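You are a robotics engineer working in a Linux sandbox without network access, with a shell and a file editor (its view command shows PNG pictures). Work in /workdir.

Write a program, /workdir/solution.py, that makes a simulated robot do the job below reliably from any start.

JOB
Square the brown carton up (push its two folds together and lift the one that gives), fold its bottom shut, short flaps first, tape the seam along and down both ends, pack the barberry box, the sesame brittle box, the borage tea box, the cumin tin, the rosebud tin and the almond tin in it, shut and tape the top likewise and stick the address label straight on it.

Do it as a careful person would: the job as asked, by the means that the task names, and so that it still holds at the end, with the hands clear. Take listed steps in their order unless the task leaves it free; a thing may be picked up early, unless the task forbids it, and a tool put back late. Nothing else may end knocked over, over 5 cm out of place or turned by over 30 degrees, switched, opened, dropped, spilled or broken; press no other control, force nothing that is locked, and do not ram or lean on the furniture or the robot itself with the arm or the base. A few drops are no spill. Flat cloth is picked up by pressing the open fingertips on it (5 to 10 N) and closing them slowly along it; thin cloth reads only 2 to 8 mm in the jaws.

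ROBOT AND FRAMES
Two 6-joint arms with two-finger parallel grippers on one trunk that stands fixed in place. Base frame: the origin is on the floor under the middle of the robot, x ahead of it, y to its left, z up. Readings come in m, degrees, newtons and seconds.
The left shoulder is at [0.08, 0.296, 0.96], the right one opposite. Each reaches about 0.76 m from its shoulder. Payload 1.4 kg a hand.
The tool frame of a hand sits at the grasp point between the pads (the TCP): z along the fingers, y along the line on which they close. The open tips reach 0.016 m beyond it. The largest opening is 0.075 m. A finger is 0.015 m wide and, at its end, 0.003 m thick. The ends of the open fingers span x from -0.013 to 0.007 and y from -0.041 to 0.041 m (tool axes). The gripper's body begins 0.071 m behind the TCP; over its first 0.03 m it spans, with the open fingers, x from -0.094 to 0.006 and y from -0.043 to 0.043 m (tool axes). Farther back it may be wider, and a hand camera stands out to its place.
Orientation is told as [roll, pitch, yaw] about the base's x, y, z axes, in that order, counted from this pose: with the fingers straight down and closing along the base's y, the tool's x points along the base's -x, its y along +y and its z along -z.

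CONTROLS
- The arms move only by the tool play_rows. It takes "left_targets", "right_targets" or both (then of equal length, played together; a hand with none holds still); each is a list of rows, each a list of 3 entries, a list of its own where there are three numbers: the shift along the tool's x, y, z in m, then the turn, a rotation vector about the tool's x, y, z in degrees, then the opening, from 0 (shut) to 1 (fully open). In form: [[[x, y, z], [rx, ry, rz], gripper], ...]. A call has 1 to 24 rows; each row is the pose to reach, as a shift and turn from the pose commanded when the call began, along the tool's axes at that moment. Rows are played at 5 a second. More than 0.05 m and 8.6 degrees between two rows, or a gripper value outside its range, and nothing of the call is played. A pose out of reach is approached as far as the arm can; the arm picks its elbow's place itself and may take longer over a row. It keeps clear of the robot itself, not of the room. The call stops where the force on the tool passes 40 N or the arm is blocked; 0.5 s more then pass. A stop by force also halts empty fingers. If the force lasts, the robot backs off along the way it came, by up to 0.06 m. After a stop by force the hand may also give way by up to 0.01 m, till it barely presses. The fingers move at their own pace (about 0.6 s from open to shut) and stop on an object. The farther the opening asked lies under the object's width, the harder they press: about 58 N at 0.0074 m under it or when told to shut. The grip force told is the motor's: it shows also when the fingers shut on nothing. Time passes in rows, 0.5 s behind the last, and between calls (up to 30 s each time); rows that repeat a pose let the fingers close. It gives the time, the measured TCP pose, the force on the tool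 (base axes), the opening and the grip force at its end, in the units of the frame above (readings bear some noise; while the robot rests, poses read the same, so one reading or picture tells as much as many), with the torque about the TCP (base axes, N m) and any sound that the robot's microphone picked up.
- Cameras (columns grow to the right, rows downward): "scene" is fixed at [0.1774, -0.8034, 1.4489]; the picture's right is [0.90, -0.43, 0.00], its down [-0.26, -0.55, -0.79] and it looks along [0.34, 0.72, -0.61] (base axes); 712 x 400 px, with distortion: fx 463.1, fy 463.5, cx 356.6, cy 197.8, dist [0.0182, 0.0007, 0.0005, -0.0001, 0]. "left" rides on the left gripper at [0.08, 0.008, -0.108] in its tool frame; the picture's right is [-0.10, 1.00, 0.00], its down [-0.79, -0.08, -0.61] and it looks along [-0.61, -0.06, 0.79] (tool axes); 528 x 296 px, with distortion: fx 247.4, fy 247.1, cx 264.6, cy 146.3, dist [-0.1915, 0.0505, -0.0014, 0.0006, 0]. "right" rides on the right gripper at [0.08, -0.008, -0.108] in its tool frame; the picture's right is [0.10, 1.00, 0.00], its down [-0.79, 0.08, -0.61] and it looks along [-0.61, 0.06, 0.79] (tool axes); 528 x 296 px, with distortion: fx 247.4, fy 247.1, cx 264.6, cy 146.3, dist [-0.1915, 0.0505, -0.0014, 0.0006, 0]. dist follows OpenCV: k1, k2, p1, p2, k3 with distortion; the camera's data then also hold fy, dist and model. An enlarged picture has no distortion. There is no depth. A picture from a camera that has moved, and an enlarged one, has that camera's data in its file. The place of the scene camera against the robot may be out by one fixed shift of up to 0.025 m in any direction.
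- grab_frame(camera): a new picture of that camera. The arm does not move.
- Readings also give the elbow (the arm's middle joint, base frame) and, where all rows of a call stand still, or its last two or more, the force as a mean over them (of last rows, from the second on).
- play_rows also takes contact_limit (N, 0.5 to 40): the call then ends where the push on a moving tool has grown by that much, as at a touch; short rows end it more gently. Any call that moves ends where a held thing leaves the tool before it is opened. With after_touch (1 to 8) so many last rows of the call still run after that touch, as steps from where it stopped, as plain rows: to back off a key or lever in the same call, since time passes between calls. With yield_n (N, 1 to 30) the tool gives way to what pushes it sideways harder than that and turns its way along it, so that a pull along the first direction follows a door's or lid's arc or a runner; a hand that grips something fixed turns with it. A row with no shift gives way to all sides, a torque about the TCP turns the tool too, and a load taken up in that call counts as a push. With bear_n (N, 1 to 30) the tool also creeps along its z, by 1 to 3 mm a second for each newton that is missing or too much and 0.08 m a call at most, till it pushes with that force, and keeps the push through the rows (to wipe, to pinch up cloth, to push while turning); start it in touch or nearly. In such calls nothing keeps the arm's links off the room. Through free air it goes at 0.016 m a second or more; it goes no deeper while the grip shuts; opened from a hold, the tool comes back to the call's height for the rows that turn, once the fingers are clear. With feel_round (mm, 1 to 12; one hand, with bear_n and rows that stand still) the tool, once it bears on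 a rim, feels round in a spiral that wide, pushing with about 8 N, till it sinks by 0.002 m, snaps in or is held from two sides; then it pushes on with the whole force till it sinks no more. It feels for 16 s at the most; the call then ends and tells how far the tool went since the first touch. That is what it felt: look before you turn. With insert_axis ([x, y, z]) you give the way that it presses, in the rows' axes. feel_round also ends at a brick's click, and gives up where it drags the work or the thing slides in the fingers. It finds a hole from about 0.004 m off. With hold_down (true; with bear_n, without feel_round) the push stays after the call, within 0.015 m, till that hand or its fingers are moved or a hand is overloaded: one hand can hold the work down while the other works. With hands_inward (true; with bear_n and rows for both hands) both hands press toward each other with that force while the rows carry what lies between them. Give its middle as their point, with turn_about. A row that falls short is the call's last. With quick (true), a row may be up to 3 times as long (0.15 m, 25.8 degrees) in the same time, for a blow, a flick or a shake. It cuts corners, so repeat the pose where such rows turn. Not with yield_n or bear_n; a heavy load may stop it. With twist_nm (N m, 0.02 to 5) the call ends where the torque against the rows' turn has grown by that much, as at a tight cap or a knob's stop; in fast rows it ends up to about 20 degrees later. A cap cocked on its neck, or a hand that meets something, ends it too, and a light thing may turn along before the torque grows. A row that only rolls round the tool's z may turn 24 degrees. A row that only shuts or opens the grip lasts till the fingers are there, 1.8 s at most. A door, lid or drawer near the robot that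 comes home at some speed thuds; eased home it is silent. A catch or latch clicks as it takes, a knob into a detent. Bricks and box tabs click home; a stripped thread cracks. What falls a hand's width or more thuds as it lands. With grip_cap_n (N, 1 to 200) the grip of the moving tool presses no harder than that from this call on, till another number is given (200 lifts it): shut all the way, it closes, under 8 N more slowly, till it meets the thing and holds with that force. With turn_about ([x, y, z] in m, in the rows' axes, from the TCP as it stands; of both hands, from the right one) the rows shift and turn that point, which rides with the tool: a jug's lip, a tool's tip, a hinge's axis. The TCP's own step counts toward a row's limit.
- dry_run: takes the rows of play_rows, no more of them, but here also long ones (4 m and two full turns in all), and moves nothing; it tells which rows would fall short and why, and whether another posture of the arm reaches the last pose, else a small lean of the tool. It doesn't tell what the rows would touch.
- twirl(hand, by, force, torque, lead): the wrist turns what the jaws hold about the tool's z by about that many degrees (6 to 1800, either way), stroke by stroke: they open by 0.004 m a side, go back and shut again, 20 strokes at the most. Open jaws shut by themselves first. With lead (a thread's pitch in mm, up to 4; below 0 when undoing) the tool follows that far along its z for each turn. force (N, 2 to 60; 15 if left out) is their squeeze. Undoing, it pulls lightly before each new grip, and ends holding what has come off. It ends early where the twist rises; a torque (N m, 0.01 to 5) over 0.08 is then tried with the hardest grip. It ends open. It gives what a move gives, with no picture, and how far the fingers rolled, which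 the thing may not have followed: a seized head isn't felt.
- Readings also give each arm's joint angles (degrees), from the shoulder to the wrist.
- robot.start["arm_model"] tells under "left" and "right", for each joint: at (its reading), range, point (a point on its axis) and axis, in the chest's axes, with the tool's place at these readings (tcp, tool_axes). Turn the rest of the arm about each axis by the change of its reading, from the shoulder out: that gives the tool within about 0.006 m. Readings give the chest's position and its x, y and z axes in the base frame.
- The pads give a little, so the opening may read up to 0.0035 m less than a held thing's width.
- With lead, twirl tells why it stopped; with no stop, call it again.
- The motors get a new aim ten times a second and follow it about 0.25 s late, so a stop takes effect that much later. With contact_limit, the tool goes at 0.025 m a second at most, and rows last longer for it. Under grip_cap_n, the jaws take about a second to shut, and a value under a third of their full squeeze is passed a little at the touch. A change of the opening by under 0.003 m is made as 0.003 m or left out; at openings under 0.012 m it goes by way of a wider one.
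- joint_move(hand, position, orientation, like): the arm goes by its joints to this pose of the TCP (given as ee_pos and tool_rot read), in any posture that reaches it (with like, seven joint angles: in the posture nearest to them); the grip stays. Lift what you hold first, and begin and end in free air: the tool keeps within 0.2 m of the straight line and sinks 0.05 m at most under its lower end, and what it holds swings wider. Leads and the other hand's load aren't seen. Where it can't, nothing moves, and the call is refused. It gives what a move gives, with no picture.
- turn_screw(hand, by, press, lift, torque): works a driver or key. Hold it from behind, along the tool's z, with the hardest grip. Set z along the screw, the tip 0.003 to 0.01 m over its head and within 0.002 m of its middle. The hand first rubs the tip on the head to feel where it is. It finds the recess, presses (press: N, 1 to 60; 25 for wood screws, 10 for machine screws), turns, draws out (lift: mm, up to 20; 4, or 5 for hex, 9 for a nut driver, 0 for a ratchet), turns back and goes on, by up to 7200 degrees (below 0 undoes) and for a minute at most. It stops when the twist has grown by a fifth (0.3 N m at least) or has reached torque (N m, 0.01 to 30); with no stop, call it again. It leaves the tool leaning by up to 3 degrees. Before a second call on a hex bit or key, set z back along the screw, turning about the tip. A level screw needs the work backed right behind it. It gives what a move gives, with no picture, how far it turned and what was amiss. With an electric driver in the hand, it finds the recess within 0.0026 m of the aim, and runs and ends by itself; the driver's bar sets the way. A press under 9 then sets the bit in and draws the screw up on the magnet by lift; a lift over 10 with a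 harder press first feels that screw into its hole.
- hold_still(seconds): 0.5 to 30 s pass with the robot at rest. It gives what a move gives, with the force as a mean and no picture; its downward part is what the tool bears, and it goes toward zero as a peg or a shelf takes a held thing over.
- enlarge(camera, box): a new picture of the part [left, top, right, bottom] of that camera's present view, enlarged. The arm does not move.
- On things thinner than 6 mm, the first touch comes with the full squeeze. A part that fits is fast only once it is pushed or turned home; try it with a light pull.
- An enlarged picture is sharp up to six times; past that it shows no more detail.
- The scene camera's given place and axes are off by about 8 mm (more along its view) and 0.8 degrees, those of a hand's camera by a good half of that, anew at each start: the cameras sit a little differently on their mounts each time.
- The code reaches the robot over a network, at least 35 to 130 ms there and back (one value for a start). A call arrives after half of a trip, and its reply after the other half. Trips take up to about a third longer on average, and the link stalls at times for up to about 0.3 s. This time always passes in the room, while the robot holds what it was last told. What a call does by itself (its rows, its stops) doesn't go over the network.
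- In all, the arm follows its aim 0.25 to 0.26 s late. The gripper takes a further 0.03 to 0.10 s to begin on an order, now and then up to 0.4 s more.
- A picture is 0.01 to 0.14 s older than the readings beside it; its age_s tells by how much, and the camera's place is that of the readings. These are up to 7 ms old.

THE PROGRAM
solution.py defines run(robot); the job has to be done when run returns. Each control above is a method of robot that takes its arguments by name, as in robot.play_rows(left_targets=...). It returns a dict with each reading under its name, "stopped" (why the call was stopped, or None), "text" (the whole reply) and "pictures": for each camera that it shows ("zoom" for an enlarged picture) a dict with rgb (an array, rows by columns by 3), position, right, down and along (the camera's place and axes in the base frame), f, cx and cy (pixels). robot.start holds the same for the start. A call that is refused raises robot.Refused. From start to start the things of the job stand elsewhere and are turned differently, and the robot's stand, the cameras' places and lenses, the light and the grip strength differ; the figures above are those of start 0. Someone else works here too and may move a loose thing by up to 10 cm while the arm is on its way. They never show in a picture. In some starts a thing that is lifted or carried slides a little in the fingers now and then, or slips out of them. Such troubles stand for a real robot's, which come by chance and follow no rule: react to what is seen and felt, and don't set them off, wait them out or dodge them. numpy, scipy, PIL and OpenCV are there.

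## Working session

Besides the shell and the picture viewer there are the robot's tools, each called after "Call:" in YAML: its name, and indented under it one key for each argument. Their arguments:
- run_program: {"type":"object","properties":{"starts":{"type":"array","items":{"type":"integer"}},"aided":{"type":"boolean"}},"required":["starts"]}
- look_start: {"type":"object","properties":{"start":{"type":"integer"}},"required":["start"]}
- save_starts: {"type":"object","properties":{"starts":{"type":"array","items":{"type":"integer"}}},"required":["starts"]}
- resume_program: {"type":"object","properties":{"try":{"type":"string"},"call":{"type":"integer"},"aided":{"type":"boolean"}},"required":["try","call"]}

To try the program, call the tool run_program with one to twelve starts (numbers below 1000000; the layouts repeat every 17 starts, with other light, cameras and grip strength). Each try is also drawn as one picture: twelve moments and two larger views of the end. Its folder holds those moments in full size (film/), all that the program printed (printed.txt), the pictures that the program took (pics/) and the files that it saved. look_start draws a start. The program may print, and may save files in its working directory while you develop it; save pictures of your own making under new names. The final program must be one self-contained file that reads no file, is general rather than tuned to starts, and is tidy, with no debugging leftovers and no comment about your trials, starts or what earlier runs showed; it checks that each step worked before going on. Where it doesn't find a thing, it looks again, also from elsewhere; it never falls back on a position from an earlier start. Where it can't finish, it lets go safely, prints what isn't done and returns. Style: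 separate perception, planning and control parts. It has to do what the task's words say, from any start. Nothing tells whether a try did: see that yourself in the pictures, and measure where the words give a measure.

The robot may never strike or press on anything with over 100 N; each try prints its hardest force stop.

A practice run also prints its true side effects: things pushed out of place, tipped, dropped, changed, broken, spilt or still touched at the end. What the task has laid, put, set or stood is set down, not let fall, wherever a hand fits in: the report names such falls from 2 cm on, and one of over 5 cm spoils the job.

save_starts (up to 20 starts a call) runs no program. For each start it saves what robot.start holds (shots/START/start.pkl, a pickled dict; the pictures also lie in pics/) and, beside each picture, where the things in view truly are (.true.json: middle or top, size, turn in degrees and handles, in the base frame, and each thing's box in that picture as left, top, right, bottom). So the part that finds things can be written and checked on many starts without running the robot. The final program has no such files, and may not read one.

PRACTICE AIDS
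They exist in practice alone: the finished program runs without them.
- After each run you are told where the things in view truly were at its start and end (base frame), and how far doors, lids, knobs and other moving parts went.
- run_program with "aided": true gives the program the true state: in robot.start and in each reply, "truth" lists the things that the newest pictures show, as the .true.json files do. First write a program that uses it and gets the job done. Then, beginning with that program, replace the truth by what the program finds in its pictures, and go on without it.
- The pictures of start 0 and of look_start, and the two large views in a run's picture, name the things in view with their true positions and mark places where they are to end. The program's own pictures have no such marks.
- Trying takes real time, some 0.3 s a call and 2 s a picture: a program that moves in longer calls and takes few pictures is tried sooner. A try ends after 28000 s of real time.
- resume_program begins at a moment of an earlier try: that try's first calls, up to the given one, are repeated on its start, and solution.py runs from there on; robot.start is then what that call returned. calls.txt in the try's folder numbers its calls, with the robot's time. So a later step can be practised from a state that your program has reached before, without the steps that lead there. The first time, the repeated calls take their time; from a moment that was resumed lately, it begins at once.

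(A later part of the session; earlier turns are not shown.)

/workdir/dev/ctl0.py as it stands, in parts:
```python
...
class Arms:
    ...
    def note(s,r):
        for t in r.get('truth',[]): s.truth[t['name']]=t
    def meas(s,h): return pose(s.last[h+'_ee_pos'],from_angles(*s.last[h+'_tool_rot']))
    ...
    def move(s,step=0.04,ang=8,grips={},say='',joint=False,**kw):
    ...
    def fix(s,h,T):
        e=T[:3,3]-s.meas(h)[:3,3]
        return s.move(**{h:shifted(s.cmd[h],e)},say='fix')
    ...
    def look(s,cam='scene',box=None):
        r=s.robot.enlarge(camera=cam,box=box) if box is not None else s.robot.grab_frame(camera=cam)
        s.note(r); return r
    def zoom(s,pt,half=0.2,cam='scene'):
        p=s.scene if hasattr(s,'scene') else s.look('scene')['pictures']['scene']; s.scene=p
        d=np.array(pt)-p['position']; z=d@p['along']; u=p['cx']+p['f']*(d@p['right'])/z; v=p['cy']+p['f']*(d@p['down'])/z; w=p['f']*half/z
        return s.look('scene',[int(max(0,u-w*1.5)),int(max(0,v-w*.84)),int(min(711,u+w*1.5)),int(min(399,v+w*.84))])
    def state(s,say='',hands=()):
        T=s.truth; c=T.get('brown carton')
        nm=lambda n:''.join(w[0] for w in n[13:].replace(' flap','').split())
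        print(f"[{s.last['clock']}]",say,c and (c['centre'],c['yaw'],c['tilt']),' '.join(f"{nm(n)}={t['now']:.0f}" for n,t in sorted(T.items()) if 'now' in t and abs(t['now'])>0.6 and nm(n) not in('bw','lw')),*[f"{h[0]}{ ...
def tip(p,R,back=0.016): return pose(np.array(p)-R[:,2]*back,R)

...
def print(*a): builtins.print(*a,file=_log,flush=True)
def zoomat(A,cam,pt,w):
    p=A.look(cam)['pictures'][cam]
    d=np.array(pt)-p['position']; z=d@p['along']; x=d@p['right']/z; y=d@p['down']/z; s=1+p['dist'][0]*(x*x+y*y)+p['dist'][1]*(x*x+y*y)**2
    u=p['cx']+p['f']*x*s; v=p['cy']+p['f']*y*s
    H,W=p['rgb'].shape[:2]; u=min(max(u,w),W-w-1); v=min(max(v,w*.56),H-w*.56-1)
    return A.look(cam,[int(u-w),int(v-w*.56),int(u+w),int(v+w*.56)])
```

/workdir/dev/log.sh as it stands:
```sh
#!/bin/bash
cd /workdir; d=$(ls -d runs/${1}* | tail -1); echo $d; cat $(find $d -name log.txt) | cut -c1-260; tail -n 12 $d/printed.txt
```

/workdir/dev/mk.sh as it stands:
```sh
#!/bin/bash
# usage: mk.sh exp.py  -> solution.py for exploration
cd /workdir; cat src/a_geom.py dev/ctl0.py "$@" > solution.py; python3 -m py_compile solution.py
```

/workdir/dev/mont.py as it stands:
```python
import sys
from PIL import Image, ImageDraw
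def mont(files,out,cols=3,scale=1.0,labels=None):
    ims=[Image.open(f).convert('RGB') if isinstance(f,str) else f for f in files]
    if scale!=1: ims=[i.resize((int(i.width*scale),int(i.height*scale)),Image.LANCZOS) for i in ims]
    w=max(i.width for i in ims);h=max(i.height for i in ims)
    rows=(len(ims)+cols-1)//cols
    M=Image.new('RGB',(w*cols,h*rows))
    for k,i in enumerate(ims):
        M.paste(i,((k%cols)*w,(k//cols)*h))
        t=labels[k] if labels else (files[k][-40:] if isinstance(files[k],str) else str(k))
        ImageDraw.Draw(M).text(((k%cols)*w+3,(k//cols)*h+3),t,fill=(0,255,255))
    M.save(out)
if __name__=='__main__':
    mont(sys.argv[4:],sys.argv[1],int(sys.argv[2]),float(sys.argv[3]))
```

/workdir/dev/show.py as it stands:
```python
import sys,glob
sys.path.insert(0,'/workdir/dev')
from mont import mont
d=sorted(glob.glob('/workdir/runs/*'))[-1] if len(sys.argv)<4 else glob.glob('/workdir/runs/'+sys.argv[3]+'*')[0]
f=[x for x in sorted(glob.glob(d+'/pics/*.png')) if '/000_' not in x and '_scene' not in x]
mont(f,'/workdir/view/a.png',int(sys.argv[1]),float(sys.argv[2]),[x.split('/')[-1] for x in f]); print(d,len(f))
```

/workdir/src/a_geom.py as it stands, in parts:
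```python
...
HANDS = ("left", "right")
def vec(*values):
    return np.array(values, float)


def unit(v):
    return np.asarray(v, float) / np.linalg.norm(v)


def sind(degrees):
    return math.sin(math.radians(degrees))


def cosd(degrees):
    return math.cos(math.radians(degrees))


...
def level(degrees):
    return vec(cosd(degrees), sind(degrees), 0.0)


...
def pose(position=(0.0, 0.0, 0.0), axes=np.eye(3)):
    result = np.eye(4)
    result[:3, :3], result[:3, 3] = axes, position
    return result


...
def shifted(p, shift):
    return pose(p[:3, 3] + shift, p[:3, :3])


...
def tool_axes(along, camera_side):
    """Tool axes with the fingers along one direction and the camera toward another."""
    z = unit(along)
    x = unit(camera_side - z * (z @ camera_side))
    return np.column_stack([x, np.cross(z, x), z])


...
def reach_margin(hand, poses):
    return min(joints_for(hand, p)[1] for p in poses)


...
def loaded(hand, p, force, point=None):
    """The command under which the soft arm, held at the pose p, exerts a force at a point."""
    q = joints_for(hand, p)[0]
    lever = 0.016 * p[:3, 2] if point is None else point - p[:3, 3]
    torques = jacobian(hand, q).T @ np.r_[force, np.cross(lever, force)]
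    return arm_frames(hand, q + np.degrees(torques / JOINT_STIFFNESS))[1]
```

Call:
resume_program:
  try: "005_start13"
  call: 7
  aided: true

```text
start 13: the program ran to its end; ended at 81 s after 56 calls; force stops 0; side effects: pc carton left is still touched; picture: runs/010_start13/film.png
truly, at the start (base frame, m): brown carton middle [0.398, 0.084, 0.742], turned -90.0 degrees; barberry box middle [0.627, 0.404, 0.758], turned -34.0 degrees; brown carton inside top [0.353, 0.084, 0.818], turned -90.0 degrees; sesame brittle box middle [0.387, 0.292, 0.755], turned 38.0 degrees; borage tea box middle [0.587, 0.266, 0.76], turned -62.0 degrees; cumin tin middle [0.424, 0.397, 0.759], turned -56.0 degrees; rosebud tin middle [0.282, 0.316, 0.76], turned 137.0 degrees; almond tin middle [0.305, 0.409, 0.76], turned -60.0 degrees; address label middle [0.558, -0.449, 0.815], turned -81.0 degrees; brown carton back bottom flap middle [0.308, -0.065, 0.751], turned to 0.0 degrees (shut 90.0, open 0.0); brown carton right bottom flap middle [0.311, -0.1, 0.744], turned to -0.0 degrees (shut 90.0, open 0.0); brown carton front bottom flap middle [0.309, 0.085, 0.742], turned to 0.0 degrees (shut 90.0, open 0.0); brown carton left bottom flap middle [0.313, 0.12, 0.748], turned to 0.0 degrees (shut 90.0, open 0.0); brown carton back wall middle [0.397, -0.066, 0.751], turned to 178.0 degrees (shut 90.0, open 0.0); brown carton right wall middle [0.396, -0.101, 0.744], turned to 2.0 degrees (shut 90.0, open 0.0); brown carton left wall middle [0.398, 0.119, 0.748], turned to 2.0 degrees (shut 90.0, open 0.0)
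truly, at the end (base frame, m): brown carton middle [0.383, 0.084, 0.742], turned -92.0 degrees; barberry box middle [0.627, 0.404, 0.758], turned -34.0 degrees; brown carton inside top [0.339, 0.085, 0.819], turned -92.0 degrees; sesame brittle box middle [0.387, 0.292, 0.755], turned 38.0 degrees; borage tea box middle [0.587, 0.266, 0.76], turned -62.0 degrees; address label middle [0.558, -0.449, 0.815], turned -81.0 degrees; brown carton left wall middle [0.385, 0.119, 0.749], turned to 2.0 degrees (shut 90.0, open 0.0); brown carton right wall middle [0.376, -0.101, 0.744], turned to 2.0 degrees (shut 90.0, open 0.0); brown carton left top flap middle [0.469, 0.116, 0.749], turned to 0.0 degrees (shut 90.0, open 0.0); brown carton back wall middle [0.378, -0.066, 0.751], turned to 178.0 degrees (shut 90.0, open 0.0); brown carton left bottom flap middle [0.3, 0.122, 0.749], turned to 0.0 degrees (shut 90.0, open 0.0); red tape gun middle [0.464, -0.28, 0.769], turned -3.0 degrees; brown carton right bottom flap middle [0.292, -0.098, 0.744], turned to 0.0 degrees (shut 90.0, open 0.0); brown carton back top flap middle [0.467, -0.069, 0.751], turned to 0.0 degrees (shut 90.0, open 0.0); brown carton front bottom flap middle [0.295, 0.087, 0.742], turned to 0.1 degrees (shut 90.0, open 0.0); brown carton back bottom flap middle [0.289, -0.063, 0.751], turned to 0.0 degrees (shut 90.0, open 0.0)
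truly, parts that move: brown carton back bottom flap turns from 90 (shut) to 0 (open) degrees: 0 at the start, 0 to 0 on the way, 0 at the end; brown carton right bottom flap turns from 90 (shut) to 0 (open) degrees: -0 at the start, -0 to -0 on the way, 0 at the end; brown carton front bottom flap turns from 90 (shut) to 0 (open) degrees: 0 at the start, 0 to 0.1 on the way, 0.1 at the end; brown carton left bottom flap turns from 90 (shut) to 0 (open) degrees: 0 at the start, 0 to 0 on the way, 0 at the end; brown carton back wall turns from 90 (shut) to 0 (open) degrees: 178 at the start, 177.3 to 178 on the way, 178 at the end; brown carton right wall turns from 90 (shut) to 0 (open) degrees: 2 at the start, 2 to 2.7 on the way, 2 at the end; brown carton left wall turns from 90 (shut) to 0 (open) degrees: 2 at the start, 2 to 2.6 on the way, 2 at the end; brown carton left top flap turns from 90 (shut) to 0 (open) degrees: 0 at the start, 0 to 0 on the way, 0 at the end
```

```bash
cd /workdir; dev/log.sh | cut -c1-190;  python3 dev/mont.py view/a.png 4 0.8 $(ls -d runs/* | tail -1)/pics/*zoom.png
```

```text
runs/010_start13
[13.5] 0.002 0.006 ([0.398, 0.085, 0.742], -90.0, 0) rw=2 l[0.398  0.2037 0.7523] F[1.1 0.8 0.3] r[ 0.3964 -0.1836  0.7611] F[-1.3 -2.9  0.9]
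[15.3] 8 ([0.397, 0.085, 0.742], -91.0, 0) rw=2 l[0.3981 0.2019 0.7534] F[ 0.4  7.1 -0.3] r[ 0.3932 -0.1823  0.7608] F[ 0.  -7.  -0.9]
[17.9] 16 ([0.396, 0.084, 0.742], -91.0, 0) rw=2 l[0.3971 0.1997 0.7538] F[-0.5 12.4 -0.3] r[ 0.3892 -0.1808  0.7615] F[ -4.9 -14.3   0.7]
[19.9] 24 ([0.396, 0.084, 0.742], -92.0, 0) rw=2 l[0.3973 0.1979 0.7549] F[-0.8 21.7 -0.3] r[ 0.3877 -0.1793  0.7624] F[ -0.6 -20.9  -0.1]
[21.5] 30 ([0.396, 0.084, 0.742], -92.0, 0) rw=2 l[0.3976 0.1968 0.7556] F[-2.5 24.9 -1. ] r[ 0.3862 -0.1781  0.7631] F[  1.4 -27.3  -1.1]
[31.8] 0.003 0.008 ([0.394, 0.085, 0.742], -91.0, 0) rw=2 l[0.3963 0.2033 0.7539] F[1.3 2.3 0.8] r[ 0.3977 -0.1832  0.7639] F[-1.5 -2.3  1.6]
[33.4] 8 ([0.393, 0.085, 0.742], -91.0, 0) rw=2 l[0.3946 0.2014 0.7552] F[-0.7  6.7 -1.1] r[ 0.3962 -0.182   0.7642] F[-0.6 -7.  -1. ]
[36.0] 16 ([0.392, 0.084, 0.742], -91.0, 0) rw=2 l[0.3946 0.1995 0.7552] F[ 0.  14.1 -0.6] r[ 0.3944 -0.1809  0.7649] F[ -0.8 -14.9   0. ]
[38.0] 24 ([0.392, 0.084, 0.742], -91.0, 0) rw=2 l[0.3947 0.1976 0.7564] F[-2.3 21.5  2.1] r[ 0.3921 -0.1795  0.7664] F[ -0.5 -22.4   0. ]
[39.6] 30 ([0.392, 0.084, 0.742], -91.0, 0) rw=3 l[0.3942 0.1963 0.7565] F[ 1.3 27.6  0.6] r[ 0.3924 -0.1781  0.7676] F[ -2.3 -27.6   1.2]
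[49.6] 0.002 0.004 ([0.391, 0.085, 0.742], -91.0, 0) rw=2 l[0.3959 0.2037 0.7524] F[0.3 3.4 0.6] r[ 0.3982 -0.1835  0.7585] F[-3.1 -2.1  2.7]
[51.3] 8 ([0.39, 0.085, 0.742], -91.0, 0) rw=2 l[0.3953 0.2019 0.7535] F[-0.4  7.2  0.3] r[ 0.3958 -0.1822  0.7587] F[-0.7 -7.4 -0.5]
[53.8] 16 ([0.389, 0.084, 0.742], -91.0, 0) rw=2 l[0.3939 0.1997 0.7544] F[-0.3 14.1  0.1] r[ 0.3943 -0.1813  0.7595] F[  0.5 -13.9   0. ]
[55.8] 24 ([0.388, 0.084, 0.743], -91.0, 0) rw=2 l[0.3931 0.1979 0.755 ] F[ 0.  21.6 -0.1] r[ 0.3931 -0.1798  0.7606] F[  1.  -21.7  -0.3]
[57.4] 30 ([0.387, 0.084, 0.742], -91.0, 0) rw=2 l[0.3912 0.1965 0.7547] F[ 0.2 28.1  0.4] r[ 0.3925 -0.1788  0.7612] F[  0.2 -27.1  -0.7]
[67.5] 0.004 0.006 ([0.386, 0.083, 0.742], -91.0, 0) rw=2 l[0.3975 0.2012 0.7546] F[0.4 2.  0.5] r[ 0.3968 -0.185   0.7623] F[-0.2 -2.7  1. ]
[69.3] 8 ([0.385, 0.083, 0.742], -92.0, 0) rw=2 l[0.3974 0.1997 0.7554] F[ 1.2  7.7 -1.4] r[ 0.3945 -0.1842  0.7628] F[-0.8 -7.4 -0.1]
[71.8] 16 ([0.384, 0.082, 0.742], -92.0, 0) rw=2 l[0.3961 0.1971 0.7568] F[-1.1 14.   0.3] r[ 0.391  -0.1833  0.7631] F[ -0.9 -13.8  -0.2]
[73.8] 24 ([0.383, 0.082, 0.743], -92.0, 0) rw=2 l[0.396  0.1958 0.7578] F[ 0.4 21.5 -0.2] r[ 0.3897 -0.1816  0.7644] F[  0.9 -22.2   1.2]
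[75.5] 30 ([0.383, 0.083, 0.743], -92.0, 1) rw=3 l[0.3952 0.1941 0.7586] F[-4.8 28.   1.3] r[ 0.3889 -0.1803  0.7653] F[ -1.1 -27.2   0.5]
```

```bash
cd /workdir; python3 - <<'E'
import glob,sys
sys.path.insert(0,'dev')
from mont import mont
from PIL import Image
f=sorted(glob.glob('runs/010*/pics/*zoom.png'))
ims=[Image.open(x).crop((190,40,370,296)).point(lambda v:min(255,int(v*1.5))).resize((360,512),Image.BICUBIC) for x in f[0::2]+f[1::2]]
mont(ims,'view/a.png',4,0.9)
E
```

```text
(no output)
```

View /workdir/view/a.png

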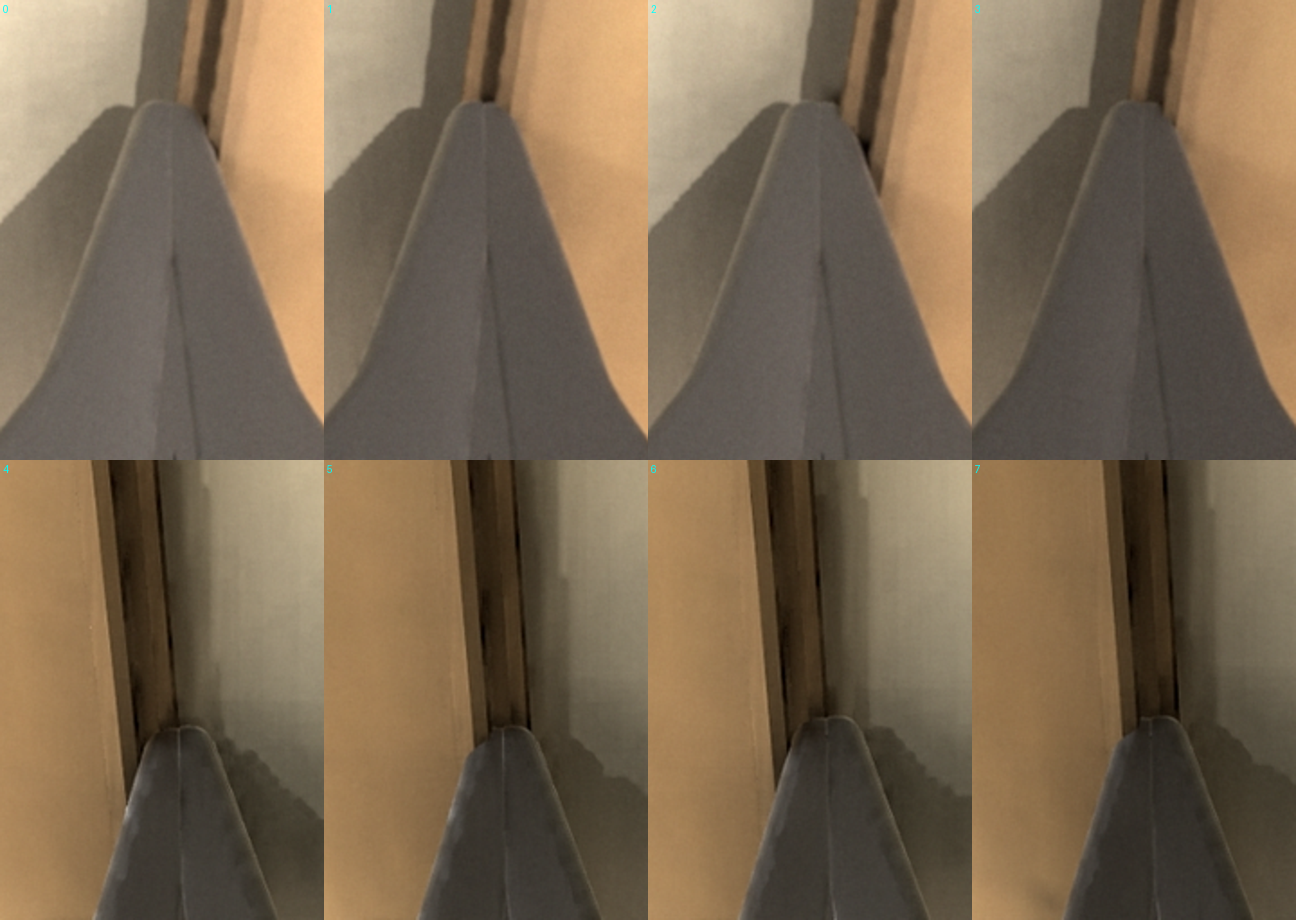

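```bash
cd /workdir; cat > dev/e2.py <<'E'
def run(robot):
    A=Arms(robot); C=vec(0.398,0.084,0.74); v=X; u=Y
    P=lambda a,b,z: C+u*a+v*b+Z*z
    RL=tool_axes(-Z*cosd(38)-u*sind(38),-v); RR=tool_axes(-Z*cosd(30)+u*sind(30),-v)
    zl,zr=-0.001,0.002
    for hl,hr in((0.004,0.007),):
        TL,TR=tip(P(0.118,0,zl+hl),RL),tip(P(-0.270,0,zr+hr),RR)
        A.move(left=TL,right=TR,step=0.005); A.fix('left',TL); A.fix('right',TR)
        A.move(left=shifted(A.cmd['left'],-u*0.014),right=shifted(A.cmd['right'],u*0.018),step=0.003)
        ML,MR=A.meas('left'),A.meas('right'); A.state(f'{hl} {hr}',HANDS)
        A.move(left=loaded('left',ML,-u*6),right=loaded('right',MR,u*6),step=0.005)
        MR=shifted(MR,Z*0.018)
        for F in (6,10,14,18,22,26,30,33):
            A.move(left=loaded('left',ML,-u*F-Z*0.06*F),right=loaded('right',MR,u*F+Z*0.06*F),step=0.005)
            A.state(F,HANDS)
            if F==10: zoomat(A,'right',A.meas('right')[:3,3]+A.meas('right')[:3,2]*0.016,50); zoomat(A,'left',A.meas('left')[:3,3]+A.meas('left')[:3,2]*0.016,50); A.look('scene')
            if A.truth['brown carton right wall']['now']>6: break
        for a,F in((12,15),(20,10),(30,6),(45,4)):
            M=shifted(MR,Z*(0.15*sind(a)-0.005-0.018)+u*0.15*(1-cosd(a)))
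            A.move(left=loaded('left',ML,-u*F-Z*0.06*F),right=loaded('right',M,u*F+Z*0.06*F),step=0.005)
            A.state(a,HANDS)
        A.zoom(P(-0.07,0,0.06))
E
dev/mk.sh dev/e2.py
```

```text
(no output)
```

Call:
resume_program:
  try: "005_start13"
  call: 7
  aided: true

```text
start 13: the program ran to its end; ended at 26 s after 19 calls; force stops 0; side effects: pc carton is still touched; pc carton right is still touched; pc carton back is still touched; pc carton left is still touched; picture: runs/011_start13/film.png
truly, at the start (base frame, m): brown carton middle [0.398, 0.084, 0.742], turned -90.0 degrees; barberry box middle [0.627, 0.404, 0.758], turned -34.0 degrees; brown carton inside top [0.353, 0.084, 0.818], turned -90.0 degrees; sesame brittle box middle [0.387, 0.292, 0.755], turned 38.0 degrees; borage tea box middle [0.587, 0.266, 0.76], turned -62.0 degrees; cumin tin middle [0.424, 0.397, 0.759], turned -56.0 degrees; rosebud tin middle [0.282, 0.316, 0.76], turned 137.0 degrees; almond tin middle [0.305, 0.409, 0.76], turned -60.0 degrees; address label middle [0.558, -0.449, 0.815], turned -81.0 degrees; brown carton back bottom flap middle [0.308, -0.065, 0.751], turned to 0.0 degrees (shut 90.0, open 0.0); brown carton right bottom flap middle [0.311, -0.1, 0.744], turned to -0.0 degrees (shut 90.0, open 0.0); brown carton front bottom flap middle [0.309, 0.085, 0.742], turned to 0.0 degrees (shut 90.0, open 0.0); brown carton left bottom flap middle [0.313, 0.12, 0.748], turned to 0.0 degrees (shut 90.0, open 0.0); brown carton back wall middle [0.397, -0.066, 0.751], turned to 178.0 degrees (shut 90.0, open 0.0); brown carton right wall middle [0.396, -0.101, 0.744], turned to 2.0 degrees (shut 90.0, open 0.0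); brown carton left wall middle [0.398, 0.119, 0.748], turned to 2.0 degrees (shut 90.0, open 0.0)
truly, at the end (base frame, m): brown carton middle [0.397, 0.088, 0.743], turned -91.0 degrees; barberry box middle [0.627, 0.404, 0.758], turned -34.0 degrees; brown carton inside top [0.352, 0.09, 0.82], turned -91.0 degrees; sesame brittle box middle [0.387, 0.292, 0.755], turned 38.0 degrees; borage tea box middle [0.587, 0.266, 0.76], turned -62.0 degrees; cumin tin middle [0.424, 0.397, 0.759], turned -56.0 degrees; rosebud tin middle [0.282, 0.316, 0.76], turned 137.0 degrees; almond tin middle [0.305, 0.409, 0.76], turned -60.0 degrees; address label middle [0.558, -0.449, 0.815], turned -81.0 degrees; brown carton left wall middle [0.398, 0.142, 0.794], turned to 39.6 degrees (shut 90.0, open 0.0); brown carton right wall middle [0.393, -0.08, 0.794], turned to 39.6 degrees (shut 90.0, open 0.0); brown carton left bottom flap middle [0.313, 0.144, 0.794], turned to 0.0 degrees (shut 90.0, open 0.0); brown carton left top flap middle [0.483, 0.14, 0.794], turned to 0.0 degrees (shut 90.0, open 0.0); brown carton back wall middle [0.394, -0.026, 0.844], turned to 140.4 degrees (shut 90.0, open 0.0); brown carton right top flap middle [0.478, -0.082, 0.794], turned to -0.0 degrees (shut 90.0, open 0.0); brown carton right bottom flap middle [0.308, -0.078, 0.794], turned to -0.0 degrees (shut 90.0, open 0.0)
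truly, parts that move: brown carton back bottom flap turns from 90 (shut) to 0 (open) degrees: 0 at the start, 0 to 0 on the way, 0 at the end; brown carton right bottom flap turns from 90 (shut) to 0 (open) degrees: -0 at the start, -0 to -0 on the way, -0 at the end; brown carton front bottom flap turns from 90 (shut) to 0 (open) degrees: 0 at the start, 0 to 0 on the way, 0 at the end; brown carton left bottom flap turns from 90 (shut) to 0 (open) degrees: 0 at the start, 0 to 0 on the way, 0 at the end; brown carton back wall turns from 90 (shut) to 0 (open) degrees: 178 at the start, 140.4 to 178 on the way, 140.4 at the end; brown carton right wall turns from 90 (shut) to 0 (open) degrees: 2 at the start, 2 to 39.6 on the way, 39.6 at the end; brown carton left wall turns from 90 (shut) to 0 (open) degrees: 2 at the start, 2 to 39.6 on the way, 39.6 at the end; brown carton left top flap turns from 90 (shut) to 0 (open) degrees: 0 at the start, 0 to 0 on the way, 0 at the end
```

```bash
cd /workdir; dev/log.sh | cut -c1-190
```

```text
runs/011_start13
[13.5] 0.004 0.007 ([0.398, 0.085, 0.742], -91.0, 0) rw=2 l[0.398  0.2035 0.7544] F[0.8 1.  0. ] r[ 0.3966 -0.1828  0.763 ] F[-0.8 -1.7  0.4]
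[16.4] 6 ([0.396, 0.085, 0.746], -91.0, 2) rw=2 l[0.3974 0.2021 0.755 ] F[ 0.3  5.6 -0.9] r[ 0.3905 -0.1824  0.7791] F[-0.3 -5.  -1.1]
[17.8] 10 ([0.395, 0.085, 0.747], -91.0, 3) rw=2 l[0.3966 0.2011 0.7552] F[-0.9  8.9 -1.3] r[ 0.3907 -0.1812  0.7813] F[ 2.2 -8.7 -1.3]
[19.7] 14 ([0.395, 0.084, 0.742], -91.0, 0) rw=9 l[0.3969 0.1996 0.7552] F[-0.2 12.4 -1. ] r[ 0.3899 -0.18    0.7833] F[  2.3 -12.9  -0.7]
[20.9] 12 ([0.396, 0.084, 0.742], -91.0, 0) rw=12 l[0.3969 0.1995 0.7551] F[ 0.6 13.7  1.6] r[ 0.3897 -0.1784  0.7896] F[ -4.6 -15.3   0.2]
[22.6] 20 ([0.397, 0.084, 0.744], -91.0, 1) rw=16 l[0.3977 0.201  0.7549] F[ 4.3  8.6 -2.8] r[ 0.3922 -0.1755  0.8078] F[ 0.4 -8.2 -2.2]
[24.0] 30 ([0.397, 0.085, 0.748], -91.0, 3) rw=20 l[0.3982 0.203  0.7546] F[ 0.4  5.3 -0.2] r[ 0.3921 -0.1698  0.8285] F[-0.5 -6.3 -0.8]
[26.0] 45 ([0.397, 0.088, 0.744], -91.0, 1) rw=40 l[0.3984 0.2063 0.7541] F[ 1.4  3.5 -2.1] r[ 0.3927 -0.1445  0.8584] F[ 3.7 -3.2 -0.2]
```

```bash
cd /workdir
cat > dev/e2.py <<'E'
def run(robot):
    A=Arms(robot); C=vec(0.397,0.088,0.74); v=X; u=Y
    P=lambda a,b,z: C+u*a+v*b+Z*z
    RR=tool_axes(-Z*cosd(30)+u*sind(30),-v)
    ML=A.meas('left'); M0=A.meas('right'); a0=42
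    arc=lambda a: P(-0.11-0.15*cosd(a),0,0.15*sind(a))
    for aa in((48,54,60),(66,72,78),(84,90),(95,100),(103,106)):
        W=[]
        for a in aa:
            M=shifted(M0,arc(a)-arc(a0)); d=unit(P(0.11,0,0)-arc(a)); W.append(loaded('right',M,d*4))
        A.move(left=loaded('left',ML,-u*3-Z),right=W,step=0.008)
        A.state(a,HANDS)
    A.zoom(P(0,0,0.08))
    A.move(left=ML,right=shifted(M,-u*0.03+Z*0.03),step=0.008); A.state('released')
    A.move(left=shifted(ML,Z*0.2+u*0.05),right=shifted(M,-u*0.12+Z*0.03)); A.state('released')
    A.zoom(P(0,0,0.08))
    A.last=robot.hold_still(seconds=10); A.note(A.last); A.state('10s')
    for n,t in A.truth.items():
        if 'now' in t: print(n,t['centre'],t['pivot'],t.get('handles'))
E
dev/mk.sh dev/e2.py
```

```text
(no output)
```

Call:
resume_program:
  try: "011_start13"
  call: 26
  aided: true

```text
start 13: the program ran to its end; ended at 49 s after 11 calls; force stops 0; side effects: none; picture: runs/012_start13/film.png
truly, at the start (base frame, m): brown carton middle [0.398, 0.084, 0.742], turned -90.0 degrees; barberry box middle [0.627, 0.404, 0.758], turned -34.0 degrees; brown carton inside top [0.353, 0.084, 0.818], turned -90.0 degrees; sesame brittle box middle [0.387, 0.292, 0.755], turned 38.0 degrees; borage tea box middle [0.587, 0.266, 0.76], turned -62.0 degrees; cumin tin middle [0.424, 0.397, 0.759], turned -56.0 degrees; rosebud tin middle [0.282, 0.316, 0.76], turned 137.0 degrees; almond tin middle [0.305, 0.409, 0.76], turned -60.0 degrees; address label middle [0.558, -0.449, 0.815], turned -81.0 degrees; brown carton back bottom flap middle [0.308, -0.065, 0.751], turned to 0.0 degrees (shut 90.0, open 0.0); brown carton right bottom flap middle [0.311, -0.1, 0.744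], turned to -0.0 degrees (shut 90.0, open 0.0); brown carton front bottom flap middle [0.309, 0.085, 0.742], turned to 0.0 degrees (shut 90.0, open 0.0); brown carton left bottom flap middle [0.313, 0.12, 0.748], turned to 0.0 degrees (shut 90.0, open 0.0); brown carton back wall middle [0.397, -0.066, 0.751], turned to 178.0 degrees (shut 90.0, open 0.0); brown carton right wall middle [0.396, -0.101, 0.744], turned to 2.0 degrees (shut 90.0, open 0.0); brown carton left wall middle [0.398, 0.119, 0.748], turned to 2.0 degrees (shut 90.0, open 0.0)
truly, at the end (base frame, m): brown carton middle [0.392, 0.066, 0.742], turned -93.0 degrees; barberry box middle [0.627, 0.404, 0.758], turned -34.0 degrees; brown carton inside top [0.348, 0.068, 0.819], turned -93.0 degrees; sesame brittle box middle [0.387, 0.292, 0.755], turned 38.0 degrees; borage tea box middle [0.587, 0.266, 0.76], turned -62.0 degrees; cumin tin middle [0.424, 0.397, 0.759], turned -56.0 degrees; rosebud tin middle [0.282, 0.316, 0.76], turned 137.0 degrees; almond tin middle [0.305, 0.409, 0.76], turned -60.0 degrees; address label middle [0.558, -0.449, 0.815], turned -81.0 degrees; brown carton back wall middle [0.388, -0.024, 0.865], turned to 127.1 degrees (shut 90.0, open 0.0); brown carton back top flap middle [0.477, -0.028, 0.865], turned to 0.1 degrees (shut 90.0, open 0.0); brown carton right wall middle [0.385, -0.09, 0.802], turned to 52.9 degrees (shut 90.0, open 0.0); brown carton back bottom flap middle [0.299, -0.02, 0.865], turned to 0.0 degrees (shut 90.0, open 0.0); brown carton right top flap middle [0.47, -0.094, 0.802], turned to 0.0 degrees (shut 90.0, open 0.0); brown carton right bottom flap middle [0.3, -0.086, 0.802], turned to 0.0 degrees (shut 90.0, open 0.0); brown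 carton left wall middle [0.395, 0.133, 0.805], turned to 52.9 degrees (shut 90.0, open 0.0)
truly, parts that move: brown carton back bottom flap turns from 90 (shut) to 0 (open) degrees: 0 at the start, 0 to 0 on the way, 0 at the end; brown carton right bottom flap turns from 90 (shut) to 0 (open) degrees: -0 at the start, -0 to -0 on the way, 0 at the end; brown carton front bottom flap turns from 90 (shut) to 0 (open) degrees: 0 at the start, 0 to 1 on the way, 1 at the end; brown carton left bottom flap turns from 90 (shut) to 0 (open) degrees: 0 at the start, 0 to 0 on the way, -0 at the end; brown carton back wall turns from 90 (shut) to 0 (open) degrees: 178 at the start, 65.5 to 178 on the way, 127.1 at the end; brown carton right wall turns from 90 (shut) to 0 (open) degrees: 2 at the start, 2 to 114.5 on the way, 52.9 at the end; brown carton left wall turns from 90 (shut) to 0 (open) degrees: 2 at the start, 2 to 114.5 on the way, 52.9 at the end; brown carton left top flap turns from 90 (shut) to 0 (open) degrees: 0 at the start, 0 to 1.1 on the way, 1.1 at the end
```

```bash
cd /workdir; tail -2 runs/011*/calls.txt; dev/log.sh | cut -c1-190; python3 dev/show.py 2 1
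```

```text
25 26.1 s grab_frame
26 26.2 s enlarge
runs/012_start13
[28.4] 60 ([0.397, 0.081, 0.743], -91.0, 1) rw=71 l[0.3975 0.1999 0.7544] F[ 0.8  3.3 -2.2] r[ 0.394  -0.0916  0.8982] F[-4.1 -4.1  0.9]
[30.2] 78 ([0.395, 0.077, 0.751], -92.0, 2) rw=88 l[0.3969 0.1963 0.7561] F[ 0.5  2.2 -1.5] r[ 0.3916 -0.0448  0.9219] F[-2.5 -2.6  0.2]
[31.6] 90 ([0.395, 0.076, 0.757], -92.0, 4) rw=99 l[0.3964 0.1952 0.7565] F[ 1.2  3.1 -0.3] r[ 0.3911 -0.0135  0.9275] F[-5.7 -4.7 -0.5]
[33.1] 100 ([0.391, 0.056, 0.764], -93.0, 4) lt=1 rw=114 l[0.3964 0.1949 0.7567] F[-0.1  4.  -1.9] r[0.3914 0.0031 0.9215] F[-5.7 -6.3 -0.9]
[34.3] 106 ([0.392, 0.066, 0.742], -93.0, 0) fb=1 lt=1 rw=114 l[0.3956 0.1875 0.7605] F[ 0.5  1.5 -0.4] r[0.3902 0.0295 0.9187] F[-6.9 -3.2 -1.2]
[36.6] released ([0.392, 0.066, 0.742], -93.0, 0) fb=1 lt=1 rw=114
[38.4] released ([0.392, 0.066, 0.742], -93.0, 0) fb=1 lt=1 rw=53
[49.2] 10s ([0.392, 0.066, 0.742], -93.0, 0) fb=1 lt=1 rw=53
brown carton left wall [0.395, 0.133, 0.805] [0.393, 0.086, 0.863] None
brown carton right wall [0.385, -0.09, 0.802] [0.387, -0.044, 0.744] None
brown carton left bottom flap [0.311, 0.137, 0.805] [0.349, 0.135, 0.805] [[0.28, 0.124, 0.824]]
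brown carton left top flap [0.48, 0.128, 0.804] [0.442, 0.13, 0.805] [[0.51, 0.126, 0.804]]
brown carton back wall [0.388, -0.024, 0.865] [0.383, -0.134, 0.863] None
brown carton right top flap [0.47, -0.094, 0.802] [0.431, -0.092, 0.802] [[0.499, -0.096, 0.802]]
brown carton right bottom flap [0.3, -0.086, 0.802] [0.338, -0.088, 0.802] [[0.271, -0.07, 0.783]]
brown carton back bottom flap [0.299, -0.02, 0.865] [0.337, -0.021, 0.865] [[0.268, -0.054, 0.865]]
brown carton back top flap [0.477, -0.028, 0.865] [0.439, -0.026, 0.865] [[0.506, -0.03, 0.865]]
brown carton front bottom flap [0.304, 0.071, 0.742] [0.342, 0.069, 0.742] [[0.276, 0.108, 0.743]]
/workdir/runs/012_start13 3
```

View /workdir/view/a.png

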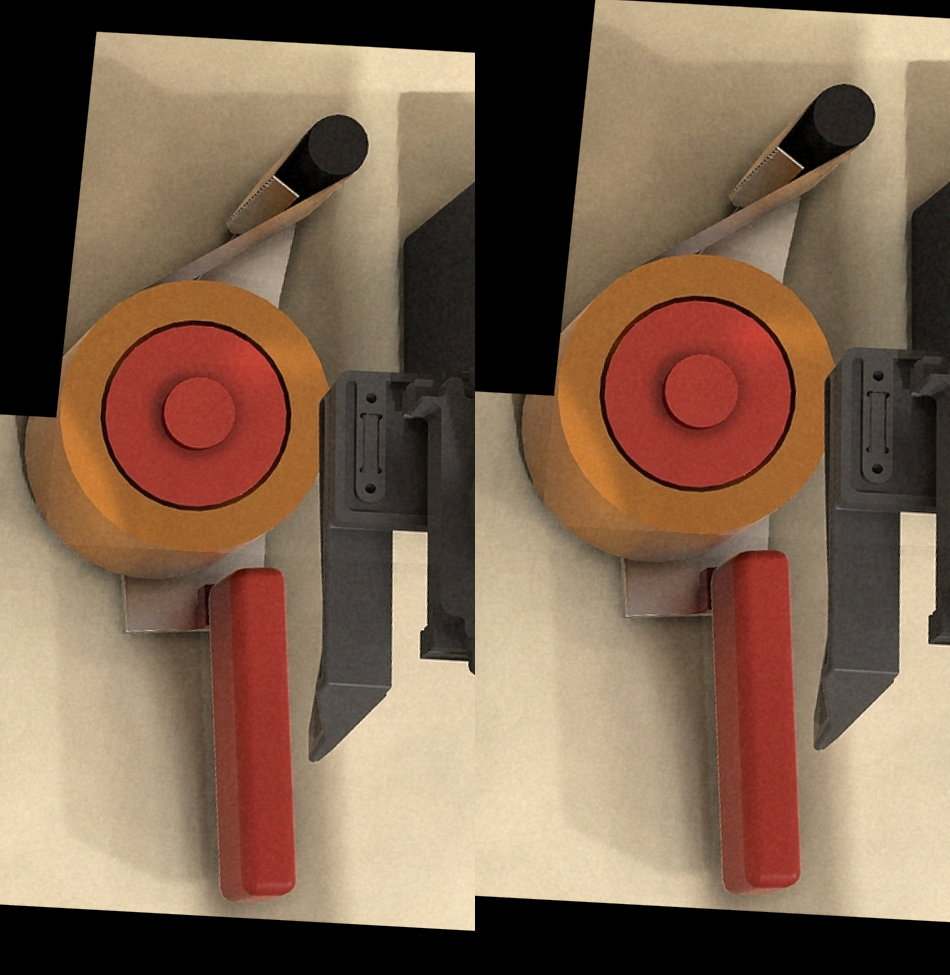

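```bash
cd /workdir
cat > dev/bp.py <<'E'
import json,numpy as np
def cam(f):
    return {k:(np.array(v) if isinstance(v,list) else v) for k,v in json.load(open(f)).items()}
def bp(c,u,v,z):
    d=c['along']+c['right']*(u-c['cx'])/c['f']+c['down']*(v-c['cy'])/c['f']
    return c['position']+d*(z-c['position'][2])/d[2]
E
python3 - <<'E'
exec(open('dev/bp.py').read())
import cv2
np.set_printoptions(precision=4,suppress=True)
out=[]
for z in (0.796,0.765):
  M=None
  for n in ('012','013'):
    c=cam(f'runs/003_start12/pics/{n}_zoom.json'); im=cv2.imread(f'runs/003_start12/pics/{n}_zoom.png')
    xs=np.arange(0.72,0.33,-0.0004); ys=np.arange(-0.14,-0.33,-0.0004)
    d=np.stack(np.broadcast_arrays(xs[:,None],ys[None,:],z),-1)-c['position']
    u=c['cx']+c['f']*(d@c['right'])/(d@c['along']); v=c['cy']+c['f']*(d@c['down'])/(d@c['along'])
    r=cv2.remap(im,u.astype('f4'),v.astype('f4'),cv2.INTER_LINEAR); M=r if M is None else np.maximum(M,r)
  out.append(np.clip(M*1.5,0,255).astype('u1'))
cv2.imwrite('view/a.png',np.hstack(out))
E
```

```text
(no output)
```

View /workdir/view/a.png

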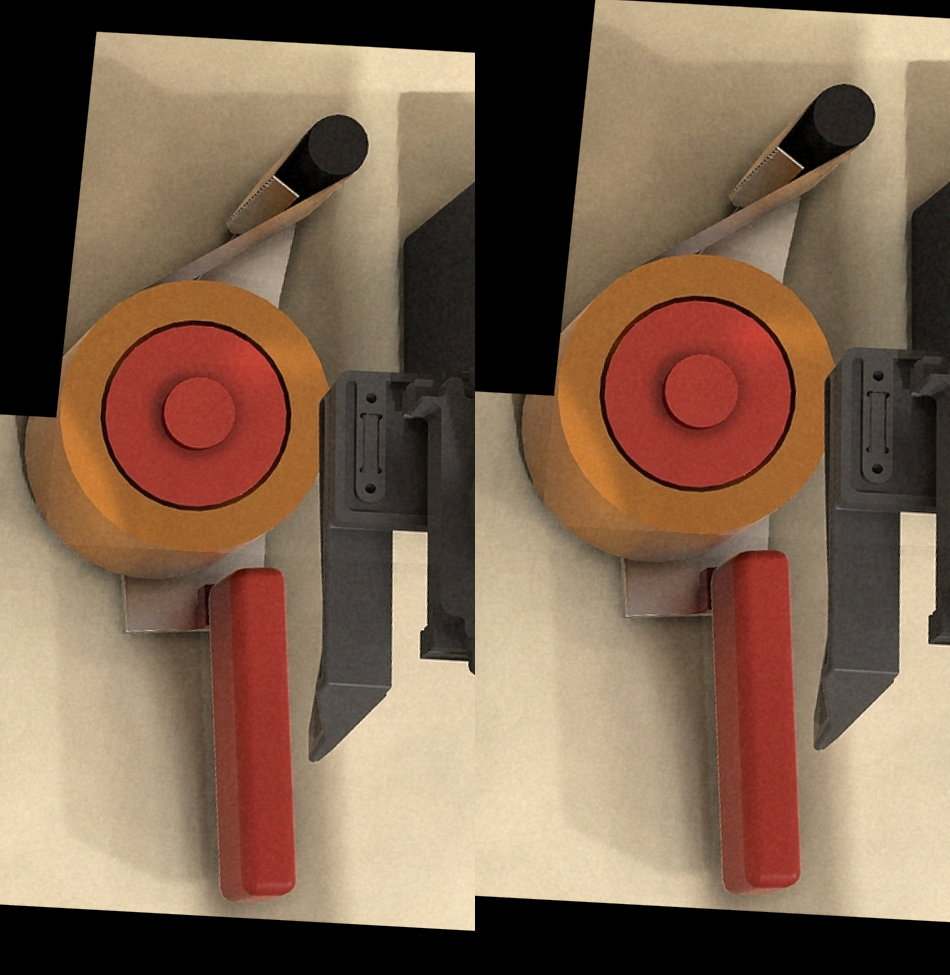

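```bash
cd /workdir
cat > dev/s1.py <<'E'
exec(open('src/a_geom.py').read())
def grip(alpha,gx=-0.195,flip=1): return pose((gx,0.037,-0.003),tool_axes(-Z*cosd(alpha)+X*sind(alpha),-X*flip))
def gunpose(c,t,s,d,h):
    gx=-Z*cosd(h)-t*sind(h); gz=np.cross(Z,t)
    return pose(c+t*s+Z*d,np.column_stack([gx,np.cross(gz,gx),gz]))
def path(c,t,h0,h1=55):
    return [gunpose(c,t,*a) for a in((-0.14,-0.04,h0),(-0.122,0.012,h0),(0,0.012,(h0+h1)/2),(0.122,0.012,h1),(0.122,-0.08,h1),(0.122,-0.08,h1-25))]
for alpha in (0,15,30,45):
  for h0 in (-20,0,15):
    res=[]
    for cx,cy in((0.40,0.0),(0.45,0.0),(0.45,0.1),(0.4,-0.08),(0.5,-0.05)):
        best=max((min(reach_margin('right',[g@grip(alpha) for g in path(vec(cx,cy,z),level(a),h0)]) for z in(0.84,0.915)),a) for a in range(0,360,10))
        res.append(f'{best[0]:5.0f}@{best[1]:3d}')
    print(alpha,h0,*res)
E
python3 dev/s1.py
```

```text
0 -20   -44@200   -44@150   -44@150   -44@150   -44@150
0 0   -62@200   -62@190   -62@190   -62@160   -62@190
0 15   -47@200   -47@190   -47@200   -47@150   -47@190
15 -20   -40@170   -38@170   -50@130   -44@ 80   -43@160
15 0   -30@170   -27@180   -37@180   -37@150   -25@170
15 15   -28@170   -19@190   -23@180    -8@190   -18@180
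30 -20   -35@160   -37@150   -50@150   -30@160   -40@140
30 0   -25@180   -25@170   -34@160   -30@160   -26@160
30 15   -17@180   -10@180   -19@180   -16@190   -13@170
45 -20   -53@150   -56@140   -60@130   -51@110   -56@120
45 0   -31@170   -35@160   -47@160   -28@170   -36@150
45 15   -17@190   -24@170   -30@170   -13@180   -26@160
```

```bash
cd /workdir
python3 - <<'E'
s=open('dev/s1.py').read(); exec(s[:s.index('for alpha in')])
for hand in HANDS:
 for alpha in (-20,0,20,40):
  for h0 in (-15,):
    res=[]
    for cx,cy in((0.36,0.0),(0.42,0.0),(0.48,0.0),(0.42,0.1),(0.42,-0.08)):
        m=[(min(reach_margin(hand,[g@grip(alpha,-0.18,-1) for g in path(vec(cx,cy,z),level(a),h0)]) for z in(0.84,0.915)),a) for a in range(0,360,10)]
        ok=[a for x,a in m if x>4]
        res.append(f'{max(m)[0]:4.0f}@{max(m)[1]:3d} {ok[:1]+ok[-1:]}'.ljust(20))
    print(hand,alpha,h0,*res)
E
```

```text
left -20 -15  -24@ 40 []           -19@ 50 []            -9@ 50 []           -29@ 60 []            -8@ 40 []         
left 0 -15   17@ 30 [20, 50]      21@ 40 [20, 60]      25@ 50 [30, 70]      17@ 50 [30, 60]      25@ 40 [20, 60]   
left 20 -15   33@ 60 [30, 70]      35@ 60 [40, 70]      36@ 60 [50, 70]      29@ 70 [40, 90]      38@ 50 [40, 50]   
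left 40 -15   22@ 50 [50, 50]     -14@ 50 []           -30@ 60 []            19@ 70 [70, 70]     -39@ 50 []         
right -20 -15  -24@130 []           -19@130 []           -10@120 []            -8@130 []           -27@120 []         
right 0 -15   17@120 [110, 140]    21@120 [100, 140]    26@120 [100, 140]    28@130 [120, 150]    18@110 [90, 120]  
right 20 -15   33@150 [120, 160]    36@140 [120, 150]    35@130 [120, 140]    35@140 [130, 150]    30@130 [110, 150] 
right 40 -15   22@140 [140, 140]   -12@130 []           -25@130 []           -34@140 []            16@130 [130, 130] 
```

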